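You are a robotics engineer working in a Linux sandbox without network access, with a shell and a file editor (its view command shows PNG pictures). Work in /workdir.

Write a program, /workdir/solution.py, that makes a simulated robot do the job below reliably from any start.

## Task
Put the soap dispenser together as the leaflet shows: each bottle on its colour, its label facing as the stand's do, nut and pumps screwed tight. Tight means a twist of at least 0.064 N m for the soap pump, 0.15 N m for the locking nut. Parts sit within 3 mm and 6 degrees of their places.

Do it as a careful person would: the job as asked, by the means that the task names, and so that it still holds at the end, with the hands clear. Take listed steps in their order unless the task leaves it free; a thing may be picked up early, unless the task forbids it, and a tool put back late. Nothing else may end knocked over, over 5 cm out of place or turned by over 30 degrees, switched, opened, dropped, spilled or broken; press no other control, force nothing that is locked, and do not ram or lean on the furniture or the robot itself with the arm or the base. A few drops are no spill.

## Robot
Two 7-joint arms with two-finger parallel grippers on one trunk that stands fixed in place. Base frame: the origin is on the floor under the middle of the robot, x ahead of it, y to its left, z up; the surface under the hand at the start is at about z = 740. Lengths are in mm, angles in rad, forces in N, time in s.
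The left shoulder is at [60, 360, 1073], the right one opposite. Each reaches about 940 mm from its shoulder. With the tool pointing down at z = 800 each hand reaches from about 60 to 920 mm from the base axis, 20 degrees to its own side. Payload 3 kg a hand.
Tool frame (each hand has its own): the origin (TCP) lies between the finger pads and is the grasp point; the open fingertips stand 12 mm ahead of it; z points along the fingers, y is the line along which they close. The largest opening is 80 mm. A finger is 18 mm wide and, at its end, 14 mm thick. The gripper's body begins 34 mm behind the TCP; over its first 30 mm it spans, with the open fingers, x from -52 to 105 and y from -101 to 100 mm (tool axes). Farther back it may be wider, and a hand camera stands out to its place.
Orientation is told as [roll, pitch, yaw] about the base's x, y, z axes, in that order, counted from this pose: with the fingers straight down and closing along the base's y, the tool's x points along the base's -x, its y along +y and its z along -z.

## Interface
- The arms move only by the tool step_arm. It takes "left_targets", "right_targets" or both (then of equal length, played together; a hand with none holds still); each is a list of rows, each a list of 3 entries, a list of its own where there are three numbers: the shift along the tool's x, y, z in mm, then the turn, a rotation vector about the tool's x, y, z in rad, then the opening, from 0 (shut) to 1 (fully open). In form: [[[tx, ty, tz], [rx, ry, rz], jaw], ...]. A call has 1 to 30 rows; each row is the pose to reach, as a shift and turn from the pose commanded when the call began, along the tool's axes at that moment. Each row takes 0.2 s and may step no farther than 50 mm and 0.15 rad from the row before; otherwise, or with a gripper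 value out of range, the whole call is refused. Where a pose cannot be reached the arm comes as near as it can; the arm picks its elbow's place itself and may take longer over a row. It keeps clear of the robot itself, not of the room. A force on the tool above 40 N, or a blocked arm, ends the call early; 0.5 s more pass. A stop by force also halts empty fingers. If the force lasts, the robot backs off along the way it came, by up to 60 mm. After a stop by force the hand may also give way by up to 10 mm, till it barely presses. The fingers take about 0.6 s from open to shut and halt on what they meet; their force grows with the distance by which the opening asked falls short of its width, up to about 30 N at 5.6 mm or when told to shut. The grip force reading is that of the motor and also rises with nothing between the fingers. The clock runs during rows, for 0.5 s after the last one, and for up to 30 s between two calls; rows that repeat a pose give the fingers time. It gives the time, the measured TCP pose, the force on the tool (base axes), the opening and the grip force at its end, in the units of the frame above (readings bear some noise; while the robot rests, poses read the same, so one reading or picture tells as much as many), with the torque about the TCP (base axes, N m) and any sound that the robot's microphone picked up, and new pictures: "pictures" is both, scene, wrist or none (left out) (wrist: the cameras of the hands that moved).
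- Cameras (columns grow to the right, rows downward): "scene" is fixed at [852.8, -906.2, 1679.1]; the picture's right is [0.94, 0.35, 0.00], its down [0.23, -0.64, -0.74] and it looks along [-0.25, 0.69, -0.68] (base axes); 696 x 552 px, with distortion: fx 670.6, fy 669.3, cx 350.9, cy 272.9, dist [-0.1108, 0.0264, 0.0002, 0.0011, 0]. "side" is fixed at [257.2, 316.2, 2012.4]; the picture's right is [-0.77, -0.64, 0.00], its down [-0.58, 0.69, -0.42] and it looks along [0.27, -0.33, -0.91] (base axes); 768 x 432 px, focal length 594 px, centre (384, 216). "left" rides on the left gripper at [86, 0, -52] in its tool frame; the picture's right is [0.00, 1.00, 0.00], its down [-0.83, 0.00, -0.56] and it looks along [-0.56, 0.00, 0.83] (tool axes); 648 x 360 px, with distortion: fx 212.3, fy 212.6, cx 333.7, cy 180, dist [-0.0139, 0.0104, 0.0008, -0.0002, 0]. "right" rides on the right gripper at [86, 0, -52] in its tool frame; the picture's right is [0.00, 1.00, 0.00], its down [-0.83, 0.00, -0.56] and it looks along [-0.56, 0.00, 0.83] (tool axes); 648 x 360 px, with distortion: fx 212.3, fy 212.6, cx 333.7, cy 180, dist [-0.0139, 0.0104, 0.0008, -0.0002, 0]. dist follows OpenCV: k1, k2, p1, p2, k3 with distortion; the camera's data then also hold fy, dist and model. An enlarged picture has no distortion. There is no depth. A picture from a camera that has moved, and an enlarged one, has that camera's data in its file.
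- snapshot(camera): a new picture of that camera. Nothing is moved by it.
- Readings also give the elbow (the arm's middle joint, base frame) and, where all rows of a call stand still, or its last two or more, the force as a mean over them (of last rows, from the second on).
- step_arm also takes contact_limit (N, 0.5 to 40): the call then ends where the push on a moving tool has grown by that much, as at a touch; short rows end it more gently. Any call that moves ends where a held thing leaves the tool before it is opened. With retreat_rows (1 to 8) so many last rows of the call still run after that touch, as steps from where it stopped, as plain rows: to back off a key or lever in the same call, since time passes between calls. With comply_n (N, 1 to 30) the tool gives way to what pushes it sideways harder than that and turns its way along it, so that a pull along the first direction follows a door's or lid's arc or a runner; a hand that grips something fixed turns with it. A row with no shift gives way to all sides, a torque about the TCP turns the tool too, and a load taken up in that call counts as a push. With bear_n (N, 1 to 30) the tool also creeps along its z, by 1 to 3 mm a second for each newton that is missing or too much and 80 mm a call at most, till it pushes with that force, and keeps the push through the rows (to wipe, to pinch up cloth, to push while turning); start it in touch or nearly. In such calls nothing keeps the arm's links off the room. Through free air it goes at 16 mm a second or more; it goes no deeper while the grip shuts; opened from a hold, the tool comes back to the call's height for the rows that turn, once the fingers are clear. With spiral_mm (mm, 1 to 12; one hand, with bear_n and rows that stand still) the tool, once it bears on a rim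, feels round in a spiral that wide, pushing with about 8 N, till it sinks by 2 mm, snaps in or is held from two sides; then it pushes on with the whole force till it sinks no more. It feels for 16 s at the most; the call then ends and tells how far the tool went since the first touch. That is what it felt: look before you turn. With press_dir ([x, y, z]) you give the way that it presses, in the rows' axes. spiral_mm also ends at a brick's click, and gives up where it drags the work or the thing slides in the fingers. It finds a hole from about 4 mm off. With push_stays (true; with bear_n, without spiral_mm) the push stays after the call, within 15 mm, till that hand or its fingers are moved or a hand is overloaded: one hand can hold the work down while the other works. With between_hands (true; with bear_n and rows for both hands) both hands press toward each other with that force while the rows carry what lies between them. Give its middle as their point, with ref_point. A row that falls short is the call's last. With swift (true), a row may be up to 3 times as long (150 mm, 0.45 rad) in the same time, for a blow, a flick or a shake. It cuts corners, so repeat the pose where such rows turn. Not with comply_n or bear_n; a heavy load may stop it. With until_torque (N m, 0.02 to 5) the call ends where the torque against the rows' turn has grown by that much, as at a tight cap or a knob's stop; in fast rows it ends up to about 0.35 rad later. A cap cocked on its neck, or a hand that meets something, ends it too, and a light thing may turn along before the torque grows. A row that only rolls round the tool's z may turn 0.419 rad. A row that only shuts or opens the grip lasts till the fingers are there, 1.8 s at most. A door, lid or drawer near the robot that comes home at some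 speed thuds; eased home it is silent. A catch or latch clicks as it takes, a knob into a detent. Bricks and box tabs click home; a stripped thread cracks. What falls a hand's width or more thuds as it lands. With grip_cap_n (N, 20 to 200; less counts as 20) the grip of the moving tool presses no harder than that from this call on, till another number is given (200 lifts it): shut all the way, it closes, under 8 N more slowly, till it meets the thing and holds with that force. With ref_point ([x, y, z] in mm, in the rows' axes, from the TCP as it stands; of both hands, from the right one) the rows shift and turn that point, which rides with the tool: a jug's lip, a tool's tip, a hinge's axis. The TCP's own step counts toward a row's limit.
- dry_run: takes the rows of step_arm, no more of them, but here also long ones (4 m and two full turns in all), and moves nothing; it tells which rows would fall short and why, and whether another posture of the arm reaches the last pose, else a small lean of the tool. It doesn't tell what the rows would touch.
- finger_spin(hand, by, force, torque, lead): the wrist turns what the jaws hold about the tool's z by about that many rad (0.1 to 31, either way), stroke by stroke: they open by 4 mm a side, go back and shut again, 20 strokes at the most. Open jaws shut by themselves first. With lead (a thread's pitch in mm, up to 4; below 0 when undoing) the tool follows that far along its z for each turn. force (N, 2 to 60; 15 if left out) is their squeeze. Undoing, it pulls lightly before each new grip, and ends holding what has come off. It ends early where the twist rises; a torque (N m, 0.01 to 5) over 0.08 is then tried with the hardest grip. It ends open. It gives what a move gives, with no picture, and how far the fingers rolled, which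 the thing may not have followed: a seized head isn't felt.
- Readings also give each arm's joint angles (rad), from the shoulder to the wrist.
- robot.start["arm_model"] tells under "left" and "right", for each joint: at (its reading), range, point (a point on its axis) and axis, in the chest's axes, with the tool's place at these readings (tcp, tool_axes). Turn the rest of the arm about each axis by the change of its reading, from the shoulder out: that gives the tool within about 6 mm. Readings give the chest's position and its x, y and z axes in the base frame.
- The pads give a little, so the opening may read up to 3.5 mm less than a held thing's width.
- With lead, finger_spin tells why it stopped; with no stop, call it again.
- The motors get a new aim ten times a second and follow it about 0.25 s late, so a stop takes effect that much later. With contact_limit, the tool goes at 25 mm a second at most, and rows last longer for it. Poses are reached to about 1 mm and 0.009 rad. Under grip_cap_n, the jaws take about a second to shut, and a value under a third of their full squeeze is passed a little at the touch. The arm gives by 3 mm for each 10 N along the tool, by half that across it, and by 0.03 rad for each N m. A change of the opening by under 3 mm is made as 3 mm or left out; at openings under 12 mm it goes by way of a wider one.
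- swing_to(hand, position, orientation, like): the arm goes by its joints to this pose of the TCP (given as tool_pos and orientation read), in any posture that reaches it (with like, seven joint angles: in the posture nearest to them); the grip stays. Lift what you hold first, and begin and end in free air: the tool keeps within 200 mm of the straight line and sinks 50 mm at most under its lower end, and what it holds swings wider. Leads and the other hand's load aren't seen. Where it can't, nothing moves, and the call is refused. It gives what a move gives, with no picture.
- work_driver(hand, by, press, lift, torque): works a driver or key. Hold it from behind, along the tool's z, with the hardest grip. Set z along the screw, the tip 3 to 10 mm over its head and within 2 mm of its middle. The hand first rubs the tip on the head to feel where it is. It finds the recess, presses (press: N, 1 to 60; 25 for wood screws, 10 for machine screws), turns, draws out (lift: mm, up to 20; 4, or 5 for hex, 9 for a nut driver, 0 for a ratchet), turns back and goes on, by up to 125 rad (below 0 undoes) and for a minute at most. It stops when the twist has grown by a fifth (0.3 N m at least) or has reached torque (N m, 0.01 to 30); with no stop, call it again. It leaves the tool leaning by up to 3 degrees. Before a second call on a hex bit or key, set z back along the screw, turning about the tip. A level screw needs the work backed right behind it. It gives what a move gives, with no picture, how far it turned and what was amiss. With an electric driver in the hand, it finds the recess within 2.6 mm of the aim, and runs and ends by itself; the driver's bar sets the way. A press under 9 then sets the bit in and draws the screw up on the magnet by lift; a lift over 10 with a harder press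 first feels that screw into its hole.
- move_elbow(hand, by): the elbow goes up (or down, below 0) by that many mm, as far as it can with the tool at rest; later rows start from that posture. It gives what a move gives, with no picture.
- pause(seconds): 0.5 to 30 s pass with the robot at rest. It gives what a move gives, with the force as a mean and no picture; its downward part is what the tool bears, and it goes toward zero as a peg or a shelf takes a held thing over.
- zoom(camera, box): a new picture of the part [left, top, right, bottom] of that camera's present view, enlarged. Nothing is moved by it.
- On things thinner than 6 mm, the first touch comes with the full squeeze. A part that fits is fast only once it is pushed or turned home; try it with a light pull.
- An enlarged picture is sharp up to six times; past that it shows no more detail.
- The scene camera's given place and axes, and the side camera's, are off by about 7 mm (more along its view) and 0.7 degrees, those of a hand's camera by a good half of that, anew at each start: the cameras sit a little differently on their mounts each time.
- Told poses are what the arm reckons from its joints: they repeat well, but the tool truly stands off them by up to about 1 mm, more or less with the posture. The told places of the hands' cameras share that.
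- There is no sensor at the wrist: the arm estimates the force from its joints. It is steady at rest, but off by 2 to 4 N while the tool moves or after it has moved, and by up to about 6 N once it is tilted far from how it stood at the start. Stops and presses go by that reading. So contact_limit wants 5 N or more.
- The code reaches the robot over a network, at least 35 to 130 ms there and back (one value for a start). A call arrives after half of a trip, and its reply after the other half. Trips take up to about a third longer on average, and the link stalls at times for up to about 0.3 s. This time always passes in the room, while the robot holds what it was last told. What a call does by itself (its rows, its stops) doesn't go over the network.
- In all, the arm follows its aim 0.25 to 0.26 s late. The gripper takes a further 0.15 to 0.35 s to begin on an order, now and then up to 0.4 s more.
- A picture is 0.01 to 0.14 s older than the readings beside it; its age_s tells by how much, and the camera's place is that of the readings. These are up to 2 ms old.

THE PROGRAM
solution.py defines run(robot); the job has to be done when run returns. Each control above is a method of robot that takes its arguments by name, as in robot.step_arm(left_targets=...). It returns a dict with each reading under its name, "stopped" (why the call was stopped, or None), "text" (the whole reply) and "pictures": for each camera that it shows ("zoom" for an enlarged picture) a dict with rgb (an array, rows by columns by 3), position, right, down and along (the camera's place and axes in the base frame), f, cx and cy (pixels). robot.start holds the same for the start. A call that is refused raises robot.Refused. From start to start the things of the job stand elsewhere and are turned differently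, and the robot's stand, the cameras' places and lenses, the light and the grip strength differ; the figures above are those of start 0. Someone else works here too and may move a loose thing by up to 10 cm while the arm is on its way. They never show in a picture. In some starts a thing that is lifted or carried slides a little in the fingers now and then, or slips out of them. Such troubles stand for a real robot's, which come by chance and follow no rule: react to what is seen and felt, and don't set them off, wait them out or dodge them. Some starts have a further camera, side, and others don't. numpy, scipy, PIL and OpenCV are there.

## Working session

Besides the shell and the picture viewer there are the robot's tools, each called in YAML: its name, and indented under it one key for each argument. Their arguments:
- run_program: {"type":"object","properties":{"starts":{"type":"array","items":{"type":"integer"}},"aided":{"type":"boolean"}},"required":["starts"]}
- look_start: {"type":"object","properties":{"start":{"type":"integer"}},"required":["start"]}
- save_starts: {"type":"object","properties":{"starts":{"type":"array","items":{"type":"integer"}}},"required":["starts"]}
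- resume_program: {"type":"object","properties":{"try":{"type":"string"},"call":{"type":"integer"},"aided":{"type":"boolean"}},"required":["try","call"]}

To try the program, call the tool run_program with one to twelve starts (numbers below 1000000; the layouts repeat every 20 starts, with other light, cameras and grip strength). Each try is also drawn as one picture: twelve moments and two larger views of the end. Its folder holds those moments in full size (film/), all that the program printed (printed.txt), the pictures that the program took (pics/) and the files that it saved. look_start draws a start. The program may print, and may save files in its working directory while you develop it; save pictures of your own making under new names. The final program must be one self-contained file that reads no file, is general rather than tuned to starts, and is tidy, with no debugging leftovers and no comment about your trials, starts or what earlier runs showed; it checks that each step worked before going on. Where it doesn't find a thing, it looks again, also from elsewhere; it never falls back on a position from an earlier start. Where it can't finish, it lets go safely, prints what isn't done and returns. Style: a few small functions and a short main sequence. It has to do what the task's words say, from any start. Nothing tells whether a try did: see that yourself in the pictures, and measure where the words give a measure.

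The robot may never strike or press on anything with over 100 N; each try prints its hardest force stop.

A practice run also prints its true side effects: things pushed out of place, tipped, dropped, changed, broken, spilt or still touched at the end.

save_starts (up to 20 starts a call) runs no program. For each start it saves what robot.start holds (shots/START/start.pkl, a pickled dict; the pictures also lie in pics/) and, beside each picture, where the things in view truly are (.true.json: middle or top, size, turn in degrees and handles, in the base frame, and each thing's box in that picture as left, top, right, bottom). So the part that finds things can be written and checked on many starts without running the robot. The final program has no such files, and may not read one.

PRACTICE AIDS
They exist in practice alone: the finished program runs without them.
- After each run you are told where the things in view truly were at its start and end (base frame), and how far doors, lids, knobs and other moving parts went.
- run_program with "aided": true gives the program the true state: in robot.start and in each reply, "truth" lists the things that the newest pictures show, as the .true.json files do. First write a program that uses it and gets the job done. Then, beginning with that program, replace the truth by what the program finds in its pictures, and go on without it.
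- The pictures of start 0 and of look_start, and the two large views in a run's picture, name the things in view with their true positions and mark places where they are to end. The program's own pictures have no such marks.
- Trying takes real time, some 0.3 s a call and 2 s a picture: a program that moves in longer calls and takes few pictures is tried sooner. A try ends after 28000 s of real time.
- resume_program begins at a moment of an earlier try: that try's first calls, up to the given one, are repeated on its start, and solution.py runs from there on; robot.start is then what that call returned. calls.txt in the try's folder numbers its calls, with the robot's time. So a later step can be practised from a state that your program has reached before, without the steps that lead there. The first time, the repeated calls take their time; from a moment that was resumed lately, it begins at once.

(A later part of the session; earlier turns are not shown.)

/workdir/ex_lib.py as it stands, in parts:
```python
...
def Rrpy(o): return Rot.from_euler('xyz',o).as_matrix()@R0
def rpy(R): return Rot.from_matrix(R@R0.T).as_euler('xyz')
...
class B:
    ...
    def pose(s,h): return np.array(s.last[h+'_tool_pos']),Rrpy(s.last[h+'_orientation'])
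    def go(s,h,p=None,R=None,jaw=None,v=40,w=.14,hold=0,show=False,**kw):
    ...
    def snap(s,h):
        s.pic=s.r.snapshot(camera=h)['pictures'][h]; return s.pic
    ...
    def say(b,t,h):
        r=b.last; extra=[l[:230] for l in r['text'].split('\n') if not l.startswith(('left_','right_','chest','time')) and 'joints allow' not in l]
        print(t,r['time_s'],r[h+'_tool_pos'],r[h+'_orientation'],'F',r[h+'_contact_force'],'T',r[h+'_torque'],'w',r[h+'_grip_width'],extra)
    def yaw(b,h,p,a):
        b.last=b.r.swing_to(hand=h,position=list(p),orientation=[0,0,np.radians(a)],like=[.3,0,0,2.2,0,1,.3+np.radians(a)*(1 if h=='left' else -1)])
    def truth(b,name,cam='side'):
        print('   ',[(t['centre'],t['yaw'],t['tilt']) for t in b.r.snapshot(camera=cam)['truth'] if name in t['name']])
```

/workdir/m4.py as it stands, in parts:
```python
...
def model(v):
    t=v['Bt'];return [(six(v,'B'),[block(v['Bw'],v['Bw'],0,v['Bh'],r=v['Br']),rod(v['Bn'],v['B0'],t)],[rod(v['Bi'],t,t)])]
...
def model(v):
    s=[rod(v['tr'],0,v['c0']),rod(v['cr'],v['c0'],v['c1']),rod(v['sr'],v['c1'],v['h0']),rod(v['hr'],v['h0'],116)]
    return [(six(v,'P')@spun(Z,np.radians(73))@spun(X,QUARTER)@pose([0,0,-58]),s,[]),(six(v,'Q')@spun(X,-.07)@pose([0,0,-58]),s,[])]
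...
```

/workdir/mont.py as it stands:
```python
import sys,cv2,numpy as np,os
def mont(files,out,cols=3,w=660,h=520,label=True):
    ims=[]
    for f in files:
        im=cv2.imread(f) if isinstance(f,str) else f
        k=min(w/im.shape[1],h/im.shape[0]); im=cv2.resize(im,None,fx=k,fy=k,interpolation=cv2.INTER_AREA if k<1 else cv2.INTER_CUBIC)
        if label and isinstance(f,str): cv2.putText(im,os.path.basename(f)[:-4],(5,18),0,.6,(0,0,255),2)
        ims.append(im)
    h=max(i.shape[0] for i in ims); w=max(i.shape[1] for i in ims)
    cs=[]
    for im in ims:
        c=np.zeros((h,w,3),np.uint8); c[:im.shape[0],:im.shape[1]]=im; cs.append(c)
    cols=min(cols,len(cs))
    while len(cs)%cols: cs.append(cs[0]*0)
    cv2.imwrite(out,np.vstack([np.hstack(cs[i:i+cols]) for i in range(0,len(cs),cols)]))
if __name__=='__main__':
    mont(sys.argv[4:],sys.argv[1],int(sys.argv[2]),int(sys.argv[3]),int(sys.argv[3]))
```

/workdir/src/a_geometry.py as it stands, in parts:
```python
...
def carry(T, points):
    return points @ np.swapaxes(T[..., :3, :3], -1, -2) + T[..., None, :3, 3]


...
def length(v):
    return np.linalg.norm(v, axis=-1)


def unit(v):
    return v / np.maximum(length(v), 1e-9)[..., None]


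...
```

run_program:
  starts: [9,29,49,69]
  aided: true

```text
start 9: the program ran to its end; ended at 43 s after 30 calls; force stops 0; side effects: none; picture: runs/009_start9/film.png
truly, at the start (base frame, mm): yellow dispenser bottle middle [388.0, 152.0, 761.0], turned 104.0 degrees; blue dispenser bottle middle [670.0, 309.0, 811.0], turned 50.0 degrees; green dispenser bottle middle [697.0, 239.0, 811.0], turned -30.0 degrees; locking bar middle [535.0, 60.0, 758.0], turned -90.0 degrees; soap pump middle [657.0, -334.0, 753.0], turned -105.0 degrees; soap pump middle [569.0, -330.0, 753.0], turned -112.0 degrees; soap pump middle [780.0, 121.0, 756.0], turned 7.0 degrees; locking nut middle [464.0, -166.0, 752.0], turned -84.0 degrees; dispenser work board middle [625.0, 60.0, 784.0], turned -90.0 degrees; dispenser stand middle [655.0, 60.0, 813.0], turned -90.0 degrees
truly, at the end (base frame, mm): yellow dispenser bottle middle [388.0, 152.0, 761.0], turned 104.0 degrees; blue dispenser bottle middle [670.0, 309.0, 811.0], turned 50.0 degrees; green dispenser bottle middle [654.0, -2.0, 821.0], turned -90.0 degrees; locking bar middle [535.0, 60.0, 758.0], turned -90.0 degrees; soap pump middle [657.0, -334.0, 753.0], turned -105.0 degrees; soap pump middle [569.0, -330.0, 753.0], turned -112.0 degrees; soap pump middle [780.0, 120.0, 756.0], turned 9.0 degrees; locking nut middle [464.0, -166.0, 752.0], turned -84.0 degrees; dispenser stand middle [655.0, 60.0, 813.0], turned -90.0 degrees; dispenser work board middle [625.0, 60.0, 784.0], turned -90.0 degrees; soap dispenser leaflet middle [895.0, 60.0, 873.0], turned -90.0 degrees
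[0.0, 0.785, 2.754] | right_contact_force: [0.4, 0.2, -1.5] | right_torque: [0.16, -0.25, -0.24] | right_grip_width: 48.0 | right_finger_force: 0.0 | right_joint angles: [1.251, 0.785, -0.96, 2.712, 0.044, -0.578, -2.176] | right hand out of reach, approached as far as the arm can: row 2 (row 2: joint 6 at its end (1 is at the shoulder); short by 8.0 mm and 0.0 rad) | right joints allow a turn about the tool's z of: [4.538, -1.745]
time_s: 24.9 | right_tool_pos: [542.5, -319.3, 829.9] | right_orientation: [0.012, 0.784, 2.763] | right_contact_force: [-1.3, -1.2, -2.9] | right_torque: [0.16, -0.47, -0.03] | right_grip_width: 48.0 | right_finger_force: 0.0 | right_joint angles: [1.251, 0.798, -0.951, 2.709, 0.049, -0.576, -2.173] | right hand out of reach, approached as far as the arm can: row 2 (row 2: joint 6 at its end (1 is at the shoulder); short by 6.0 mm and 0.0 rad) | right joints allow a turn about the tool's z of: [4.538, -1.745]
down 24.9 [542.5, -319.3, 829.9] [0.012, 0.784, 2.763] F [-1.3, -1.2, -2.9] T [0.16, -0.47, -0.03] w 48.0 ['right hand out of reach, approached as far as the arm can: row 2 (row 2: joint 6 at its end (1 is at the shoulder); short by 6.0 mm and 0.0 rad)']
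grip 26.1 [542.5, -319.4, 829.9] [0.012, 0.784, 2.763] F [-1.1, -1.3, -2.5] T [0.19, -0.43, -0.03] w 0.0 []
over 31.6 [653.1, -3.9, 985.1] [-0.005, -0.789, 0.501] F [0.9, -0.7, -1.6] T [0.11, -0.12, -0.06] w 0.0 []
    [([657.0, -334.0, 753.0], -105.0, 90), ([569.0, -330.0, 753.0], -112.0, 90), ([780.0, 121.0, 756.0], 8.0, 86)]
on 35.0 [651.0, -2.3, 896.8] [0.003, -0.789, 0.496] F [-1.6, 0.0, -0.5] T [0.14, -0.28, -0.14] w 0.0 ["stopped in row 4 (right hand): the force on the tool changed by as much as was asked; the commanded pose now lies on the row's line, as far along as the tool got"]
    [([657.0, -334.0, 753.0], -105.0, 90), ([569.0, -330.0, 753.0], -112.0, 90), ([780.0, 120.0, 756.0], 8.0, 87)]
    [([657.0, -334.0, 753.0], -105.0, 90), ([569.0, -330.0, 753.0], -112.0, 90), ([780.0, 120.0, 756.0], 9.0, 87)]
top 43.0 [655.3, -2.0, 959.9] [0.007, 0.003, 3.103] F [1.7, 0.8, 0.2] T [-0.06, 0.15, -0.12] w 56.1 []
time_s: 43.0 | right_tool_pos: [655.3, -2.0, 959.9] | right_orientation: [0.007, 0.003, 3.103] | right_contact_force: [1.7, 0.8, 0.2] | right_torque: [-0.06, 0.15, -0.12] | right_grip_width: 56.1 | right_finger_force: 0.0 | right_joint angles: [0.072, 0.639, 0.592, 1.555, -0.398, 1.068, -2.337] | right joints allow a turn about the tool's z of: [4.712, -1.396]

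start 29: the program ran to its end; ended at 46 s after 30 calls; force stops 0; side effects: none; picture: runs/009_start29/film.png
truly, at the start (base frame, mm): yellow dispenser bottle middle [388.0, 152.0, 761.0], turned 104.0 degrees; blue dispenser bottle middle [670.0, 309.0, 811.0], turned 50.0 degrees; green dispenser bottle middle [697.0, 239.0, 811.0], turned -30.0 degrees; locking bar middle [535.0, 60.0, 758.0], turned -90.0 degrees; soap pump middle [657.0, -334.0, 753.0], turned -105.0 degrees; soap pump middle [569.0, -330.0, 753.0], turned -112.0 degrees; soap pump middle [780.0, 121.0, 756.0], turned 7.0 degrees; locking nut middle [464.0, -166.0, 752.0], turned -84.0 degrees; dispenser work board middle [625.0, 60.0, 784.0], turned -90.0 degrees; dispenser stand middle [655.0, 60.0, 813.0], turned -90.0 degrees
truly, at the end (base frame, mm): yellow dispenser bottle middle [388.0, 152.0, 761.0], turned 104.0 degrees; blue dispenser bottle middle [670.0, 309.0, 811.0], turned 50.0 degrees; green dispenser bottle middle [654.0, -2.0, 821.0], turned -90.0 degrees; locking bar middle [535.0, 60.0, 758.0], turned -90.0 degrees; soap pump middle [657.0, -334.0, 753.0], turned -105.0 degrees; soap pump middle [569.0, -330.0, 753.0], turned -112.0 degrees; soap pump middle [780.0, 120.0, 757.0], turned 9.0 degrees; locking nut middle [464.0, -166.0, 752.0], turned -84.0 degrees; dispenser stand middle [655.0, 60.0, 813.0], turned -90.0 degrees; dispenser work board middle [625.0, 60.0, 784.0], turned -90.0 degrees; soap dispenser leaflet middle [895.0, 60.0, 873.0], turned -90.0 degrees
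on: [0.0, 0.787, 2.756] | right_contact_force: [0.3, -0.8, 2.1] | right_torque: [0.12, 0.31, -0.13] | right_grip_width: 48.0 | right_finger_force: 0.0 | right_joint angles: [1.292, 0.826, -1.016, 2.712, -0.049, -0.578, -2.073] | right hand out of reach, approached as far as the arm can: row 2 (row 2: joint 6 at its end (1 is at the shoulder); short by 10.0 mm and 0.0 rad) | right joints allow a turn about the tool's z of: [4.538, -1.745]
time_s: 26.2 | right_tool_pos: [543.2, -319.0, 831.1] | right_orientation: [0.012, 0.784, 2.756] | right_contact_force: [-0.7, -1.5, 1.6] | right_torque: [0.18, 0.28, -0.02] | right_grip_width: 48.0 | right_finger_force: 0.0 | right_joint angles: [1.295, 0.836, -1.009, 2.707, -0.04, -0.565, -2.068] | right hand out of reach, approached as far as the arm can: row 2 (row 2: joint 6 at its end (1 is at the shoulder); short by 6.0 mm and 0.0 rad) | right joints allow a turn about the tool's z of: [4.538, -1.745]
down 26.2 [543.2, -319.0, 831.1] [0.012, 0.784, 2.756] F [-0.7, -1.5, 1.6] T [0.18, 0.28, -0.02] w 48.0 ['right hand out of reach, approached as far as the arm can: row 2 (row 2: joint 6 at its end (1 is at the shoulder); short by 6.0 mm and 0.0 rad)']
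grip 27.7 [543.2, -319.1, 831.1] [0.012, 0.784, 2.756] F [-0.7, -1.5, 1.5] T [0.19, 0.26, -0.02] w 0.0 []
over 33.0 [652.2, -3.7, 985.6] [-0.002, -0.784, 0.501] F [-0.7, 0.0, 1.1] T [0.03, 0.09, -0.14] w 0.0 []
    [([657.0, -334.0, 753.0], -105.0, 90), ([569.0, -330.0, 753.0], -112.0, 90), ([780.0, 120.0, 756.0], 8.0, 87)]
on 36.6 [652.5, -2.6, 896.4] [-0.003, -0.784, 0.502] F [-1.2, -0.5, 1.2] T [0.0, -0.05, -0.04] w 0.0 ["stopped in row 4 (right hand): the force on the tool changed by as much as was asked; the commanded pose now lies on the row's line, as far along as the tool got"]
    [([657.0, -334.0, 753.0], -105.0, 90), ([569.0, -330.0, 753.0], -112.0, 90), ([780.0, 120.0, 756.0], 9.0, 88)]
    [([657.0, -334.0, 753.0], -105.0, 90), ([569.0, -330.0, 753.0], -112.0, 90), ([780.0, 120.0, 757.0], 9.0, 88)]
top 45.4 [654.3, -2.0, 959.6] [0.002, 0.002, 3.103] F [0.1, -1.0, -0.1] T [0.15, -0.01, 0.06] w 56.4 []
time_s: 45.4 | right_tool_pos: [654.3, -2.0, 959.6] | right_orientation: [0.002, 0.002, 3.103] | right_contact_force: [0.1, -1.0, -0.1] | right_torque: [0.15, -0.01, 0.06] | right_grip_width: 56.4 | right_finger_force: 0.0 | right_joint angles: [0.161, 0.606, 0.475, 1.566, -0.307, 1.045, -2.386] | right joints allow a turn about the tool's z of: [4.887, -1.396]

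start 49: the program ran to its end; ended at 44 s after 30 calls; force stops 0; side effects: none; picture: runs/009_start49/film.png
truly, at the start (base frame, mm): yellow dispenser bottle middle [388.0, 152.0, 761.0], turned 104.0 degrees; blue dispenser bottle middle [670.0, 309.0, 811.0], turned 50.0 degrees; green dispenser bottle middle [697.0, 239.0, 811.0], turned -30.0 degrees; locking bar middle [535.0, 60.0, 758.0], turned -90.0 degrees; soap pump middle [657.0, -334.0, 753.0], turned -105.0 degrees; soap pump middle [569.0, -330.0, 753.0], turned -112.0 degrees; soap pump middle [780.0, 121.0, 756.0], turned 7.0 degrees; locking nut middle [464.0, -166.0, 752.0], turned -84.0 degrees; dispenser stand middle [655.0, 60.0, 813.0], turned -90.0 degrees; dispenser work board middle [625.0, 60.0, 784.0], turned -90.0 degrees; soap dispenser leaflet middle [895.0, 60.0, 873.0], turned -90.0 degrees
truly, at the end (base frame, mm): yellow dispenser bottle middle [388.0, 152.0, 761.0], turned 104.0 degrees; blue dispenser bottle middle [670.0, 309.0, 811.0], turned 50.0 degrees; green dispenser bottle middle [656.0, -2.0, 821.0], turned -90.0 degrees; locking bar middle [535.0, 60.0, 758.0], turned -90.0 degrees; soap pump middle [657.0, -334.0, 753.0], turned -105.0 degrees; soap pump middle [569.0, -330.0, 753.0], turned -112.0 degrees; soap pump middle [780.0, 120.0, 756.0], turned 9.0 degrees; locking nut middle [464.0, -166.0, 752.0], turned -84.0 degrees; dispenser stand middle [655.0, 60.0, 813.0], turned -90.0 degrees; dispenser work board middle [625.0, 60.0, 784.0], turned -90.0 degrees; soap dispenser leaflet middle [895.0, 60.0, 873.0], turned -90.0 degrees
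02, 0.787, 2.758] | right_contact_force: [-0.1, 0.9, 0.3] | right_torque: [0.03, -0.1, -0.11] | right_grip_width: 47.9 | right_finger_force: 0.1 | right_joint angles: [1.293, 0.822, -1.016, 2.716, -0.045, -0.578, -2.079] | right hand out of reach, approached as far as the arm can: row 2 (row 2: joint 6 at its end (1 is at the shoulder); short by 10.0 mm and 0.0 rad) | right joints allow a turn about the tool's z of: [4.538, -1.745]
time_s: 25.3 | right_tool_pos: [542.6, -319.2, 830.9] | right_orientation: [0.012, 0.786, 2.758] | right_contact_force: [0.0, 1.3, -1.9] | right_torque: [-0.07, -0.31, -0.25] | right_grip_width: 47.9 | right_finger_force: 0.1 | right_joint angles: [1.299, 0.841, -1.014, 2.707, -0.049, -0.567, -2.058] | right hand out of reach, approached as far as the arm can: row 2 (row 2: joint 6 at its end (1 is at the shoulder); short by 6.0 mm and 0.0 rad) | right joints allow a turn about the tool's z of: [4.538, -1.745]
down 25.3 [542.6, -319.2, 830.9] [0.012, 0.786, 2.758] F [0.0, 1.3, -1.9] T [-0.07, -0.31, -0.25] w 47.9 ['right hand out of reach, approached as far as the arm can: row 2 (row 2: joint 6 at its end (1 is at the shoulder); short by 6.0 mm and 0.0 rad)']
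grip 26.7 [542.6, -319.1, 830.9] [0.012, 0.784, 2.758] F [0.0, 1.2, -2.0] T [-0.08, -0.31, -0.24] w 0.0 []
over 32.2 [652.3, -3.4, 985.0] [0.003, -0.782, 0.499] F [-0.5, 0.8, -1.1] T [-0.01, -0.23, -0.25] w 0.0 []
    [([657.0, -334.0, 753.0], -105.0, 90), ([569.0, -330.0, 753.0], -112.0, 90), ([780.0, 120.0, 756.0], 8.0, 86)]
on 35.5 [652.9, -3.3, 896.6] [-0.006, -0.796, 0.503] F [-0.7, -1.8, 0.5] T [0.0, -0.11, -0.03] w 0.0 ["stopped in row 4 (right hand): the force on the tool changed by as much as was asked; the commanded pose now lies on the row's line, as far along as the tool got"]
    [([657.0, -334.0, 753.0], -105.0, 90), ([569.0, -330.0, 753.0], -112.0, 90), ([780.0, 120.0, 756.0], 8.0, 87)]
    [([657.0, -334.0, 753.0], -105.0, 90), ([569.0, -330.0, 753.0], -112.0, 90), ([780.0, 120.0, 756.0], 9.0, 87)]
top 43.5 [655.0, -1.7, 959.3] [0.002, 0.002, 3.098] F [-0.6, 0.3, -1.2] T [-0.05, -0.1, 0.02] w 55.7 []
time_s: 43.5 | right_tool_pos: [655.0, -1.7, 959.3] | right_orientation: [0.002, 0.002, 3.098] | right_contact_force: [-0.6, 0.3, -1.2] | right_torque: [-0.05, -0.1, 0.02] | right_grip_width: 55.7 | right_finger_force: 0.1 | right_joint angles: [0.087, 0.632, 0.569, 1.559, -0.377, 1.061, -2.342] | right joints allow a turn about the tool's z of: [4.712, -1.396]

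start 69: the program ran to its end; ended at 45 s after 30 calls; force stops 0; side effects: none; picture: runs/009_start69/film.png
truly, at the start (base frame, mm): yellow dispenser bottle middle [388.0, 152.0, 761.0], turned 104.0 degrees; blue dispenser bottle middle [670.0, 309.0, 811.0], turned 50.0 degrees; green dispenser bottle middle [697.0, 239.0, 811.0], turned -30.0 degrees; locking bar middle [535.0, 60.0, 758.0], turned -90.0 degrees; soap pump middle [657.0, -334.0, 753.0], turned -105.0 degrees; soap pump middle [569.0, -330.0, 753.0], turned -112.0 degrees; soap pump middle [780.0, 121.0, 756.0], turned 7.0 degrees; locking nut middle [464.0, -166.0, 752.0], turned -84.0 degrees; dispenser work board middle [625.0, 60.0, 784.0], turned -90.0 degrees; dispenser stand middle [655.0, 60.0, 813.0], turned -90.0 degrees; soap dispenser leaflet middle [895.0, 60.0, 873.0], turned -90.0 degrees
truly, at the end (base frame, mm): yellow dispenser bottle middle [388.0, 152.0, 761.0], turned 104.0 degrees; blue dispenser bottle middle [670.0, 309.0, 811.0], turned 50.0 degrees; green dispenser bottle middle [656.0, -2.0, 821.0], turned -90.0 degrees; locking bar middle [535.0, 60.0, 758.0], turned -90.0 degrees; soap pump middle [657.0, -334.0, 753.0], turned -105.0 degrees; soap pump middle [569.0, -330.0, 753.0], turned -112.0 degrees; soap pump middle [780.0, 120.0, 756.0], turned 9.0 degrees; locking nut middle [464.0, -166.0, 752.0], turned -84.0 degrees; dispenser stand middle [655.0, 60.0, 813.0], turned -90.0 degrees; dispenser work board middle [625.0, 60.0, 784.0], turned -90.0 degrees; soap dispenser leaflet middle [895.0, 60.0, 873.0], turned -90.0 degrees
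0.005, 0.787, 2.76] | right_contact_force: [0.4, -0.5, 1.8] | right_torque: [-0.06, 0.07, 0.08] | right_grip_width: 48.0 | right_finger_force: 0.1 | right_joint angles: [1.293, 0.822, -1.014, 2.714, -0.042, -0.574, -2.082] | right hand out of reach, approached as far as the arm can: row 2 (row 2: joint 6 at its end (1 is at the shoulder); short by 10.0 mm and 0.0 rad) | right joints allow a turn about the tool's z of: [4.538, -1.745]
time_s: 25.8 | right_tool_pos: [543.0, -319.2, 830.5] | right_orientation: [0.006, 0.785, 2.759] | right_contact_force: [-0.2, 0.8, -0.9] | right_torque: [-0.4, -0.1, -0.04] | right_grip_width: 48.0 | right_finger_force: 0.0 | right_joint angles: [1.293, 0.846, -1.016, 2.707, -0.063, -0.581, -2.049] | right hand out of reach, approached as far as the arm can: row 2 (row 2: joint 6 at its end (1 is at the shoulder); short by 6.0 mm and 0.0 rad) | right joints allow a turn about the tool's z of: [4.538, -1.745]
down 25.8 [543.0, -319.2, 830.5] [0.006, 0.785, 2.759] F [-0.2, 0.8, -0.9] T [-0.4, -0.1, -0.04] w 48.0 ['right hand out of reach, approached as far as the arm can: row 2 (row 2: joint 6 at its end (1 is at the shoulder); short by 6.0 mm and 0.0 rad)']
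grip 27.3 [543.2, -319.8, 830.7] [0.005, 0.785, 2.752] F [-0.4, 0.8, -1.7] T [-0.38, -0.15, 0.01] w 0.0 []
over 32.6 [652.4, -3.3, 985.3] [0.002, -0.785, 0.496] F [0.5, 0.8, -2.9] T [-0.19, -0.25, -0.19] w 0.0 []
    [([657.0, -334.0, 753.0], -105.0, 90), ([569.0, -330.0, 753.0], -112.0, 90), ([780.0, 120.0, 756.0], 8.0, 86)]
on 36.2 [652.7, -3.8, 896.5] [0.0, -0.784, 0.499] F [-1.8, -1.3, 1.0] T [0.0, -0.12, -0.02] w 0.0 ["stopped in row 4 (right hand): the force on the tool changed by as much as was asked; the commanded pose now lies on the row's line, as far along as the tool got"]
    [([657.0, -334.0, 753.0], -105.0, 90), ([569.0, -330.0, 753.0], -112.0, 90), ([780.0, 120.0, 756.0], 9.0, 87)]
    [([657.0, -334.0, 753.0], -105.0, 90), ([569.0, -330.0, 753.0], -112.0, 90), ([780.0, 120.0, 756.0], 9.0, 87)]
top 44.6 [655.0, -1.6, 960.3] [-0.005, 0.003, 3.101] F [-1.1, -0.8, 1.0] T [-0.15, -0.13, 0.04] w 56.5 []
time_s: 44.6 | right_tool_pos: [655.0, -1.6, 960.3] | right_orientation: [-0.005, 0.003, 3.101] | right_contact_force: [-1.1, -0.8, 1.0] | right_torque: [-0.15, -0.13, 0.04] | right_grip_width: 56.5 | right_finger_force: 0.0 | right_joint angles: [0.108, 0.621, 0.539, 1.564, -0.349, 1.049, -2.361] | right joints allow a turn about the tool's z of: [4.712, -1.396]
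```

```bash
cd /workdir; ls -l --time-style=full-iso runs/*/printed.txt | tail -4; cut -c1-150 runs/009_start9/printed.txt;  python3 mont.py v/a.png 3 600 $(ls runs/009_start9/pics/*right.png | tail -7)
```

```text
-rw-r--r-- 1 agent agent 3048 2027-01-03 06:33:51.935830814 +0000 runs/009_start29/printed.txt
-rw-r--r-- 1 agent agent 3057 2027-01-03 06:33:46.399831063 +0000 runs/009_start49/printed.txt
-rw-r--r-- 1 agent agent 3047 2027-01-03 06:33:52.851830773 +0000 runs/009_start69/printed.txt
-rw-r--r-- 1 agent agent 3055 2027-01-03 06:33:50.367830884 +0000 runs/009_start9/printed.txt
grip 5.3 [697.7, 239.0, 841.0] [0.001, 0.002, -0.525] F [-1.9, 0.1, 1.0] T [0.03, -0.25, 0.02] w 42.0 []
in 12.1 [654.9, -2.3, 850.9] [0.0, -0.003, -1.571] F [-0.7, 1.4, 1.8] T [-0.14, -0.14, -0.02] w 42.0 ["stopped in row 6 (left hand): the force on the 
over 22.7 [543.3, -319.9, 878.0] [-0.002, 0.787, 2.759] F [-0.6, 0.5, -2.0] T [0.04, -0.47, -0.28] w 80.1 []
time_s: 23.9 | right_tool_pos: [543.1, -320.0, 834.1] | right_orientation: [0.0, 0.785, 2.754] | right_contact_force: [0.4, 0.2, -1.5] | right_torque:
time_s: 24.9 | right_tool_pos: [542.5, -319.3, 829.9] | right_orientation: [0.012, 0.784, 2.763] | right_contact_force: [-1.3, -1.2, -2.9] | right_tor
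down 24.9 [542.5, -319.3, 829.9] [0.012, 0.784, 2.763] F [-1.3, -1.2, -2.9] T [0.16, -0.47, -0.03] w 48.0 ['right hand out of reach, approached as far
grip 26.1 [542.5, -319.4, 829.9] [0.012, 0.784, 2.763] F [-1.1, -1.3, -2.5] T [0.19, -0.43, -0.03] w 0.0 []
over 31.6 [653.1, -3.9, 985.1] [-0.005, -0.789, 0.501] F [0.9, -0.7, -1.6] T [0.11, -0.12, -0.06] w 0.0 []
    [([657.0, -334.0, 753.0], -105.0, 90), ([569.0, -330.0, 753.0], -112.0, 90), ([780.0, 121.0, 756.0], 8.0, 86)]
on 35.0 [651.0, -2.3, 896.8] [0.003, -0.789, 0.496] F [-1.6, 0.0, -0.5] T [0.14, -0.28, -0.14] w 0.0 ["stopped in row 4 (right hand): the force on the
    [([657.0, -334.0, 753.0], -105.0, 90), ([569.0, -330.0, 753.0], -112.0, 90), ([780.0, 120.0, 756.0], 8.0, 87)]
    [([657.0, -334.0, 753.0], -105.0, 90), ([569.0, -330.0, 753.0], -112.0, 90), ([780.0, 120.0, 756.0], 9.0, 87)]
top 43.0 [655.3, -2.0, 959.9] [0.007, 0.003, 3.103] F [1.7, 0.8, 0.2] T [-0.06, 0.15, -0.12] w 56.1 []
time_s: 43.0 | right_tool_pos: [655.3, -2.0, 959.9] | right_orientation: [0.007, 0.003, 3.103] | right_contact_force: [1.7, 0.8, 0.2] | right_torque: 
```

View /workdir/v/a.png

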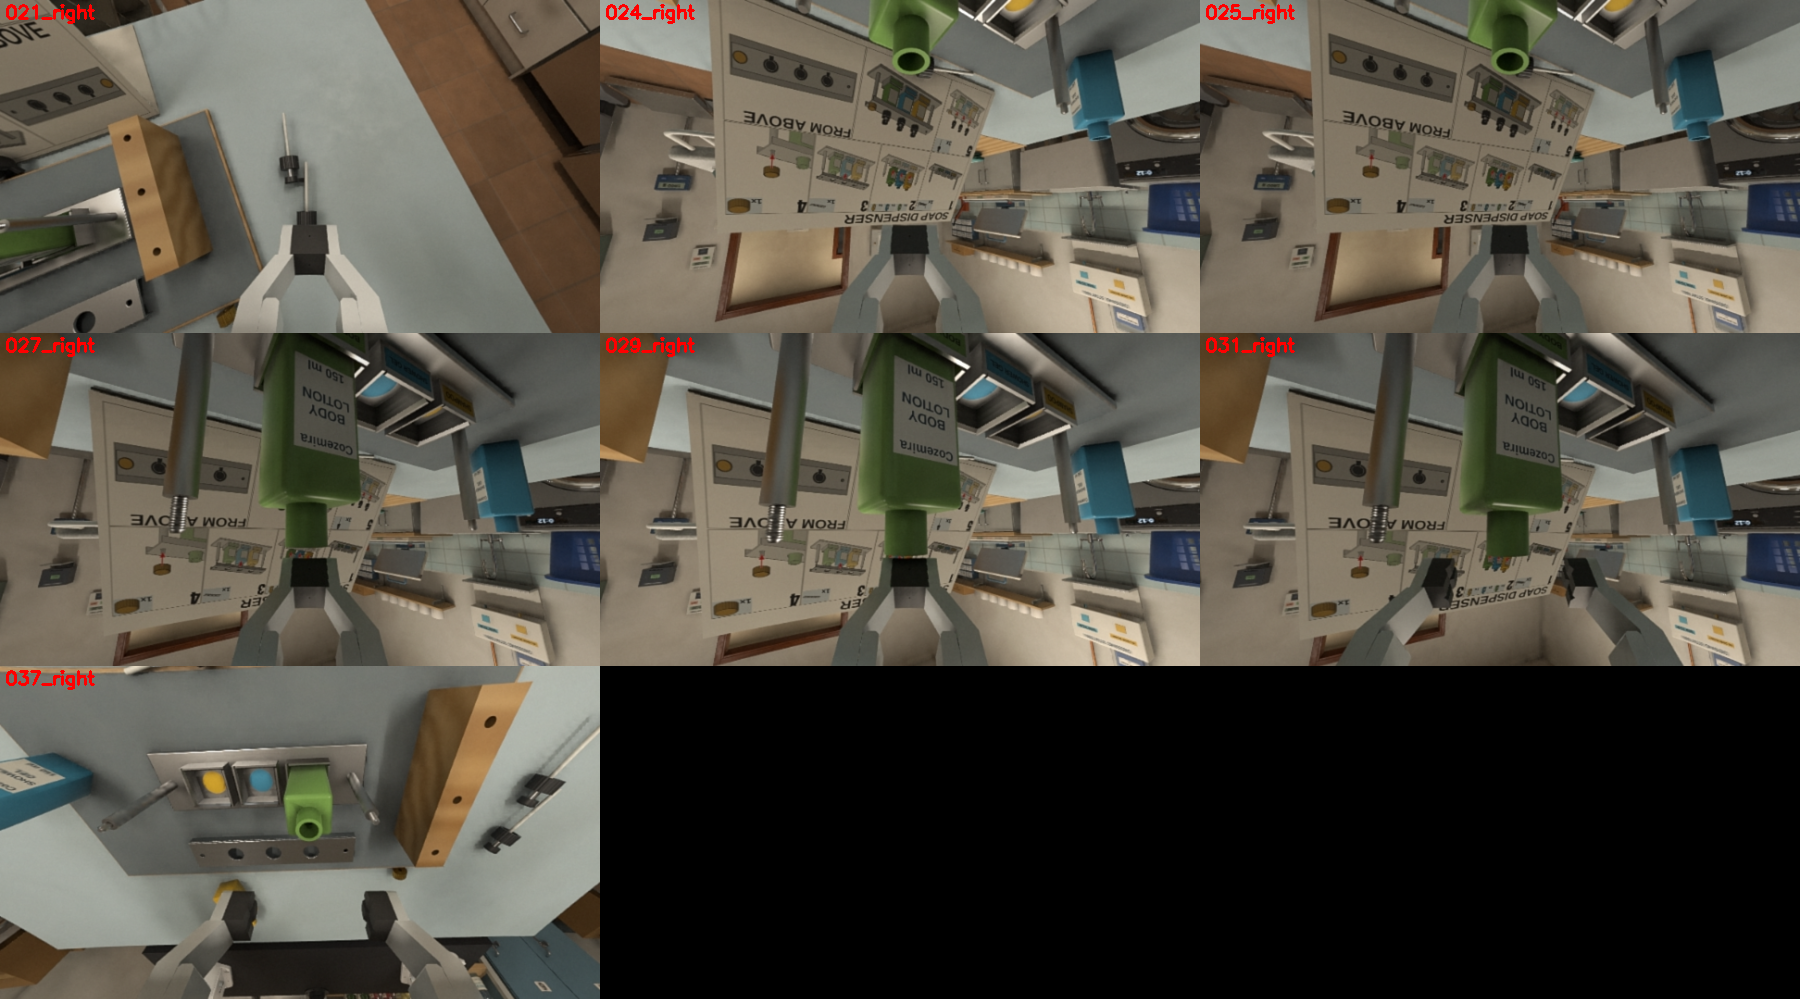

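```bash
cd /workdir
cat > src/d_arm.py <<'EOF'


# ---------------------------------------------------------------- kinematics

class Chain:
    """Forward and inverse kinematics of one arm, for batches of postures."""

    def __init__(self, model, chest):
        self.zero = np.array(model["at"])
        self.low, self.high = np.array(model["range"]).T
        self.points = carry(chest, np.array(model["point"] + [model["tcp"]]))
        self.axes = unit(np.array(model["axis"])) @ chest[:3, :3].T
        self.tool = chest[:3, :3] @ Rotation.from_matrix(np.array(model["tool_axes"]).T).as_matrix()

    def forward(self, q):
        """The tool's poses, and the joints' points and axes."""
        R, at = np.tile(np.eye(3), (len(q), 1, 1)), np.tile(self.points[0], (len(q), 1))
        points, axes = [], []
        for axis, link, angle in zip(self.axes, np.diff(self.points, axis=0), (q - self.zero).T[..., None, None]):
            points.append(at)
            axes.append(R @ axis)
            K = np.cross(np.eye(3), axis)
            R = R @ (np.eye(3) + np.sin(angle) * K + (1 - np.cos(angle)) * (K @ K))
            at = at + R @ link
        T = np.tile(np.eye(4), (len(q), 1, 1))
        T[:, :3, :3], T[:, :3, 3] = R @ self.tool, at
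        return T, np.stack(points, 1), np.stack(axes, 1)

    def follow(self, q, goals, steps=8, relax=0.0):
        """The postures that q leads to at the goals, and their room to the joints' ends (-1: out of reach)."""
        low = np.maximum(self.low, [-9, -9, -9, 0.5, -9, -9, -9])
        high = np.minimum(self.high, [9, 9, 9, 9, 9, 2.6, 9])
        for step in range(steps + 1):
            T, points, axes = self.forward(q)
            turn = np.cross(T[:, :3, :3], goals[:, :3, :3], axis=1).sum(2) / 2
            facing = (T[:, :3, :3] * goals[:, :3, :3]).sum((1, 2)) > 1
            error = np.c_[(goals[:, :3, 3] - T[:, :3, 3]) / 300, np.where(facing[:, None], turn, unit(turn))]
            if step == steps:
                return q, np.where(length(error) < 0.004, np.minimum(q - low, high - q).min(1), -1)
            J = np.concatenate([np.cross(axes, T[:, None, :3, 3] - points) / 300, axes], 2)
            ease = np.exp(3 * (low - q)) - np.exp(3 * (q - high)) - 0.15 * q * [0, 0, 1, 0, 0.3, 0, 0]
            ease *= relax * (step < steps - 4)
            error -= np.einsum("nji,nj->ni", J, ease)
            move = ease + (J @ np.linalg.solve(np.swapaxes(J, 1, 2) @ J + 0.003 * np.eye(6), error[..., None]))[..., 0]
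            q = np.clip(q + move / np.maximum(1, abs(move).max(1) / 0.5)[:, None], low, high)

    def solve(self, goals):
        """A roomy, elbow-up posture for each goal."""
        way = goals[:, :3, 3] - 150 * goals[:, :3, 2] - self.points[0]
        bearing, sense = np.arctan2(way[:, 1], way[:, 0]), self.axes[0, 2]
        heading = np.arctan2(-goals[:, 1, 0] - goals[:, 0, 1], goals[:, 1, 1] - goals[:, 0, 0])
        middle = (self.low[6] + self.high[6]) / 2
        q = np.tile([0, 0.3, 0, 2.0, 0, 0.9, 0.0], (len(goals), 1))
        q[:, 0] = sense * bearing
        q[:, 6] = (sense * (bearing - heading) - middle + np.pi) % (2 * np.pi) + middle - np.pi
        return self.follow(q, goals, 22, 0.5)
EOF
cat src/a_geometry.py src/d_arm.py ex_lib.py - > solution.py <<'EOF'
def run(robot):
    b=B(robot); h='left'
    ch=Chain(robot.start['arm_model']['right'],pose(robot.start['chest position']))
    def swing(p,R,low):
        T=np.eye(4);T[:3,:3]=R;T[:3,3]=low;q,m=ch.solve(T[None]);T[:3,3]=p;q,m2=ch.follow(q,T[None]);print(q.round(2),m,m2)
        b.last=robot.swing_to(hand=h,position=list(p),orientation=list(rpy(R)),like=q[0].tolist())
    b.yaw(h,(697,239,990),-30); b.go(h,[697,239,841],jaw=.7,v=30); b.go(h,jaw=0)
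    b.go(h,[697,239,990]); b.go(h,[655,-2,990],Rrpy([0,0,-np.pi/2])); b.go(h,[655,-2,875],v=30)
    b.go(h,[655,-2,845],v=5,contact_limit=8)
    b.go(h,jaw=.75); b.go(h,[655,-2,990]); b.go(h,[450,400,1100])
    h='right'; a=unit(np.array([-.927,.375,0])); c=np.array([544.2,-320,757.]); th=np.radians(25)
    z=-a*np.sin(th)-Z*np.cos(th); x=Z*np.sin(th)-a*np.cos(th); R=np.c_[x,np.cross(z,x),z]; c=c-z*1.4
    swing(c+120*Z,R,c)
    b.go(h,c+15*Z,R,jaw=.6,v=30);b.go(h,c,R,v=5,contact_limit=8); b.say('down',h); b.snap(h); b.go(h,jaw=0); b.say('grip',h)
    b.go(h,c+200*Z); b.snap(h)
    R=Rrpy([0,th-np.pi/2,.5]); z=R[:,2]; n=unit(z*[1,1,0])
    t=np.array([655,-2,0])-3.3*n
    swing(t+985*Z,R,t+880*Z); b.snap(h); b.truth('pump',h)
    b.go(h,t+900*Z,R,v=15); b.snap(h); b.go(h,t+870*Z,R,v=3,contact_limit=6); b.say('on',h); b.truth('pump',h)
    b.go(h,jaw=.7); b.truth('pump',h); b.go(h,t+890*Z-50*z); b.go(h,t+960*Z-50*z); swing(np.array([655,-2,960]),Rrpy([0,0,3.1]),[655,-2,890]); b.snap(h);b.say('top',h)
EOF
```

```text
(no output)
```

run_program:
  starts: [9]
  aided: true

```text
start 9: the program ran to its end; ended at 48 s after 30 calls; force stops 0; side effects: none; picture: runs/010_start9/film.png
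truly, at the start (base frame, mm): yellow dispenser bottle middle [388.0, 152.0, 761.0], turned 104.0 degrees; blue dispenser bottle middle [670.0, 309.0, 811.0], turned 50.0 degrees; green dispenser bottle middle [697.0, 239.0, 811.0], turned -30.0 degrees; locking bar middle [535.0, 60.0, 758.0], turned -90.0 degrees; soap pump middle [657.0, -334.0, 753.0], turned -105.0 degrees; soap pump middle [569.0, -330.0, 753.0], turned -112.0 degrees; soap pump middle [780.0, 121.0, 756.0], turned 7.0 degrees; locking nut middle [464.0, -166.0, 752.0], turned -84.0 degrees; dispenser work board middle [625.0, 60.0, 784.0], turned -90.0 degrees; dispenser stand middle [655.0, 60.0, 813.0], turned -90.0 degrees
truly, at the end (base frame, mm): yellow dispenser bottle middle [388.0, 152.0, 761.0], turned 104.0 degrees; blue dispenser bottle middle [670.0, 309.0, 811.0], turned 50.0 degrees; green dispenser bottle middle [656.0, -2.0, 821.0], turned -90.0 degrees; locking bar middle [535.0, 60.0, 758.0], turned -90.0 degrees; soap pump middle [657.0, -334.0, 753.0], turned -105.0 degrees; soap pump middle [656.0, 2.0, 856.0], turned -180.0 degrees; soap pump middle [780.0, 120.0, 756.0], turned 8.0 degrees; locking nut middle [464.0, -166.0, 752.0], turned -84.0 degrees; dispenser stand middle [655.0, 60.0, 813.0], turned -90.0 degrees; dispenser work board middle [625.0, 60.0, 784.0], turned -90.0 degrees; soap dispenser leaflet middle [895.0, 60.0, 873.0], turned -90.0 degrees
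[[ 1.18  0.28 -1.05  2.67 -0.16 -0.04 -2.4 ]] [0.23791328] [0.36496308]
down 25.0 [544.0, -319.4, 758.1] [0.0, 0.44, 2.759] F [0.1, 1.1, -2.7] T [0.0, -0.22, -0.14] w 48.0 []
grip 26.0 [543.9, -319.4, 758.3] [0.0, 0.44, 2.759] F [-0.8, 0.8, -2.4] T [0.01, -0.28, -0.13] w 28.8 []
[[ 0.73  0.53 -0.19  2.19  0.02 -0.58  0.1 ]] [-1.] [-1.]
    [([657.0, -334.0, 753.0], -105.0, 90), ([655.0, 1.0, 958.0], -180.0, 1), ([780.0, 120.0, 756.0], 8.0, 86)]
on 38.5 [652.1, -3.6, 883.5] [0.006, -1.138, 0.496] F [1.0, 0.8, -1.7] T [0.03, -0.11, -0.04] w 28.8 ["stopped in row 8 (right hand): the force on the tool changed by as much as was asked; the commanded pose now lies on the row's line, as far along as the tool got"]
    [([657.0, -334.0, 753.0], -105.0, 90), ([655.0, 1.0, 856.0], -180.0, 0), ([780.0, 120.0, 756.0], 8.0, 86)]
    [([657.0, -334.0, 753.0], -105.0, 90), ([656.0, 2.0, 856.0], -180.0, 0), ([780.0, 120.0, 756.0], 8.0, 87)]
[[ 0.5   0.55  0.05  1.57 -0.03  1.02 -2.54]] [1.08006837] [1.07014601]
top 48.1 [654.6, -2.1, 960.3] [0.003, 0.002, 3.102] F [-0.4, -0.1, -1.4] T [0.13, -0.12, -0.03] w 55.8 []
```

```bash
cd /workdir; tail -1 runs/010_start9/calls.txt; python3 mont.py v/a.png 3 520 $(ls runs/010_start9/pics/*right.png | tail -8 | sed '3d;6d')
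```

```text
30 48.2 s snapshot
```

View /workdir/v/a.png

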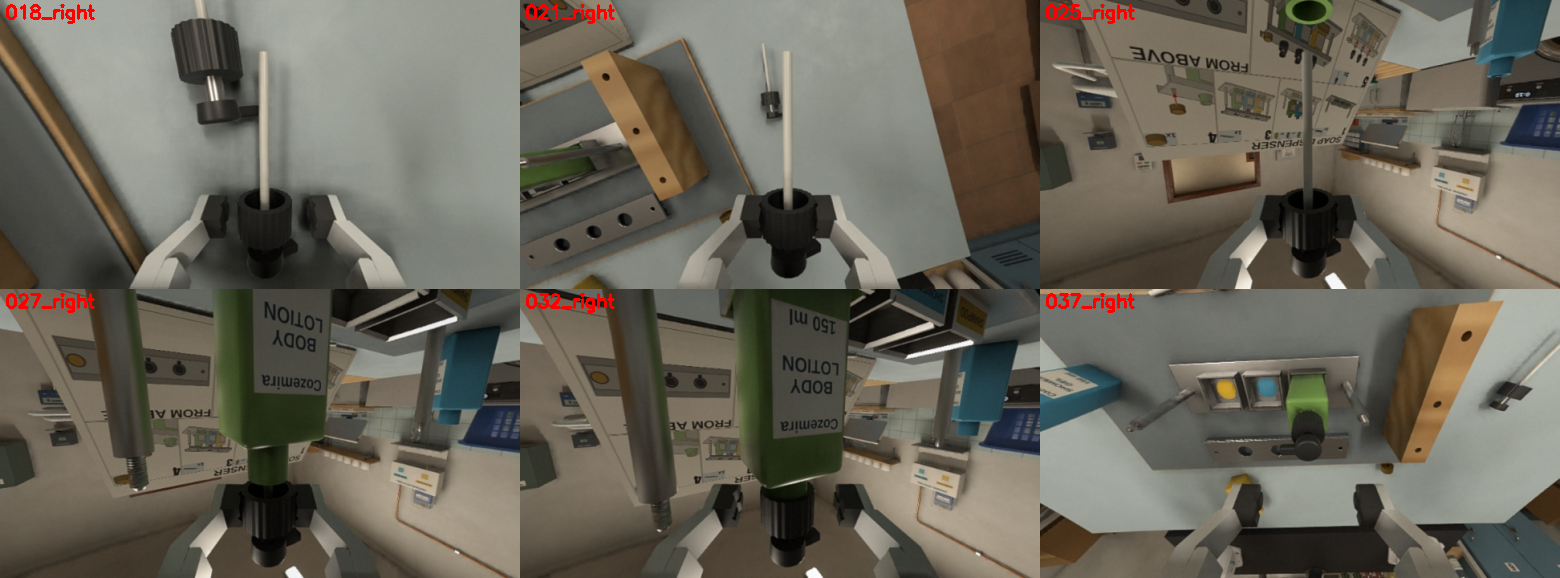

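```bash
cd /workdir; cat src/a_geometry.py ex_lib.py - > solution.py <<'EOF'
def run(robot):
    b=B(robot); h='right'; b.jaw[h]=.55
    def rep(t):
        r=b.last; tr=[(t['centre'][2],t['yaw'],t['tilt']) for t in robot.snapshot(camera=h)['truth'] if 'pump' in t['name'] and t['centre'][2]>800]
        print(t,r['time_s'],r[h+'_tool_pos'][2],round(np.degrees(r[h+'_orientation'][2])),'Fz',r[h+'_contact_force'][2],'Tz',r[h+'_torque'][2],'w',r[h+'_grip_width'],tr,[l[:90] for l in r['text'].split('\n') if not l.startswith(('left_','right_','chest','time')) and 'joints allow' not in l])
    b.go(h,[655.3,-2,886],Rrpy([0,0,3.1]),v=20); b.go(h,jaw=0,grip_cap_n=20); rep('shut')
    for s in range(4):
        tot=0
        for i in range(6):
            b.last=robot.step_arm(right_targets=[[[0,0,.1*k],[0,0,k*np.pi/16],0] for k in(1,2,3,4,4)],until_torque=.2); rep('t'); tot+=np.pi/4
            if b.last['stopped']: return
        b.go(h,jaw=.5); b.go(h,R=Rrpy([0,0,1])); b.go(h,[655.3,-2,b.last[h+'_tool_pos'][2]],Rrpy([0,0,3.1])); b.go(h,jaw=0); rep('re')
EOF
```

```text
(no output)
```

resume_program:
  try: "010_start9"
  call: 29
  aided: true

```text
start 9: the program ran to its end; ended at 102 s after 47 calls; force stops 0; side effects: wj pump is still touched; picture: runs/011_start9/film.png
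truly, at the start (base frame, mm): yellow dispenser bottle middle [388.0, 152.0, 761.0], turned 104.0 degrees; blue dispenser bottle middle [670.0, 309.0, 811.0], turned 50.0 degrees; green dispenser bottle middle [697.0, 239.0, 811.0], turned -30.0 degrees; locking bar middle [535.0, 60.0, 758.0], turned -90.0 degrees; soap pump middle [657.0, -334.0, 753.0], turned -105.0 degrees; soap pump middle [569.0, -330.0, 753.0], turned -112.0 degrees; soap pump middle [780.0, 121.0, 756.0], turned 7.0 degrees; locking nut middle [464.0, -166.0, 752.0], turned -84.0 degrees; dispenser work board middle [625.0, 60.0, 784.0], turned -90.0 degrees; dispenser stand middle [655.0, 60.0, 813.0], turned -90.0 degrees
truly, at the end (base frame, mm): yellow dispenser bottle middle [388.0, 152.0, 761.0], turned 104.0 degrees; blue dispenser bottle middle [670.0, 309.0, 811.0], turned 50.0 degrees; green dispenser bottle middle [655.0, -2.0, 822.0], turned -90.0 degrees; locking bar middle [535.0, 60.0, 758.0], turned -90.0 degrees; soap pump middle [657.0, -334.0, 753.0], turned -105.0 degrees; soap pump middle [655.0, 1.0, 850.0], turned -180.0 degrees; soap pump middle [780.0, 120.0, 758.0], turned 13.0 degrees; locking nut middle [464.0, -166.0, 752.0], turned -84.0 degrees; dispenser work board middle [625.0, 60.0, 784.0], turned -90.0 degrees; dispenser stand middle [655.0, 60.0, 813.0], turned -90.0 degrees; soap dispenser leaflet middle [895.0, 60.0, 873.0], turned -90.0 degrees; showerhead work board middle [785.0, -236.0, 540.0], turned -90.0 degrees
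shut 51.0 885.6 178 Fz -0.2 Tz 0.07 w 30.0 [(856.0, -180.0, 0)] []
t 52.7 885.3 133 Fz -1.1 Tz 0.08 w 30.0 [(856.0, 135.0, 0)] []
t 54.3 885.2 88 Fz -0.9 Tz -0.03 w 30.0 [(855.0, 90.0, 0)] []
t 56.3 884.7 43 Fz -1.3 Tz 0.05 w 30.0 [(855.0, 45.0, 0)] []
t 58.0 884.3 -3 Fz 0.9 Tz -0.06 w 30.0 [(855.0, 0.0, 0)] []
t 59.6 883.9 -47 Fz -1.0 Tz -0.16 w 30.0 [(854.0, -45.0, 0)] []
t 61.7 883.5 -92 Fz -1.5 Tz -0.03 w 30.0 [(854.0, -90.0, 0)] []
re 72.2 883.6 177 Fz -1.0 Tz -0.04 w 30.0 [(854.0, -90.0, 0)] []
t 73.8 883.3 133 Fz -3.1 Tz 0.0 w 30.0 [(854.0, -134.0, 0)] []
t 75.5 882.6 87 Fz -1.1 Tz -0.03 w 30.0 [(853.0, -180.0, 0)] []
t 77.1 882.1 42 Fz 0.5 Tz 0.05 w 30.0 [(853.0, 135.0, 0)] []
t 78.8 882.2 -3 Fz 0.7 Tz 0.04 w 30.0 [(852.0, 90.0, 0)] []
t 80.5 881.8 -48 Fz -0.6 Tz -0.02 w 30.0 [(852.0, 45.0, 0)] []
t 82.1 881.3 -93 Fz 0.0 Tz -0.03 w 30.0 [(852.0, 0.0, 0)] []
re 92.8 881.1 178 Fz -0.4 Tz -0.15 w 30.0 [(852.0, 0.0, 0)] []
t 94.9 880.7 133 Fz 0.5 Tz -0.1 w 30.0 [(851.0, -45.0, 0)] []
t 96.9 880.4 88 Fz 0.8 Tz 0.02 w 30.0 [(851.0, -90.0, 0)] []
t 98.5 880.0 43 Fz -1.3 Tz 0.06 w 30.0 [(851.0, -135.0, 0)] []
t 100.2 879.7 -2 Fz -1.1 Tz 0.09 w 30.0 [(850.0, -180.0, 0)] []
t 101.7 879.5 -28 Fz -0.7 Tz -0.04 w 29.7 [(850.0, -180.0, 0)] ['stopped in row 3 (right hand): the torque grew by the amount asked; the commanded pose is ']
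```

```bash
cd /workdir
cat src/a_geometry.py ex_lib.py - > solution.py <<'EOF'
def run(robot):
    b=B(robot); h='right'; b.jaw[h]=0
    def rep(t):
        r=b.last; tr=[(t['centre'][2],t['yaw']) for t in robot.snapshot(camera=h)['truth'] if ('pump' in t['name'] or 'green' in t['name']) and t['centre'][2]>800]
        print(t,round(np.degrees(r[h+'_orientation'][2]),1),r[h+'_torque'][2],r[h+'_grip_width'],*tr,*[l[:70] for l in r['text'].split('\n') if not l.startswith(('left_','right_','chest','time')) and 'joints allow' not in l])
    def turn(a,**k):
        b.last=robot.step_arm(right_targets=[[[0,0,0],[0,0,a],0]]*3,**k); rep('t')
    print(robot.start['stopped'],robot.start['right_finger_force'])
    b.go(h,jaw=.5); b.go(h,R=Rrpy([0,0,1.55])); b.go(h,jaw=0,grip_cap_n=200); rep('shut'); print(b.last['right_finger_force'])
    for i in range(6): turn(-.02)
    for i in range(14): turn(.025)
    for i in range(4): turn(.15)
    b.go(h,jaw=.5); b.go(h,R=Rrpy([0,0,1.55])); b.go(h,jaw=0); rep('shut')
    for i in range(5): turn(-.02)
    b.last=robot.finger_spin(hand=h,by=1.5,force=15,torque=.15,lead=3); rep('spin'); print(b.last['time_s'])
EOF
```

```text
(no output)
```

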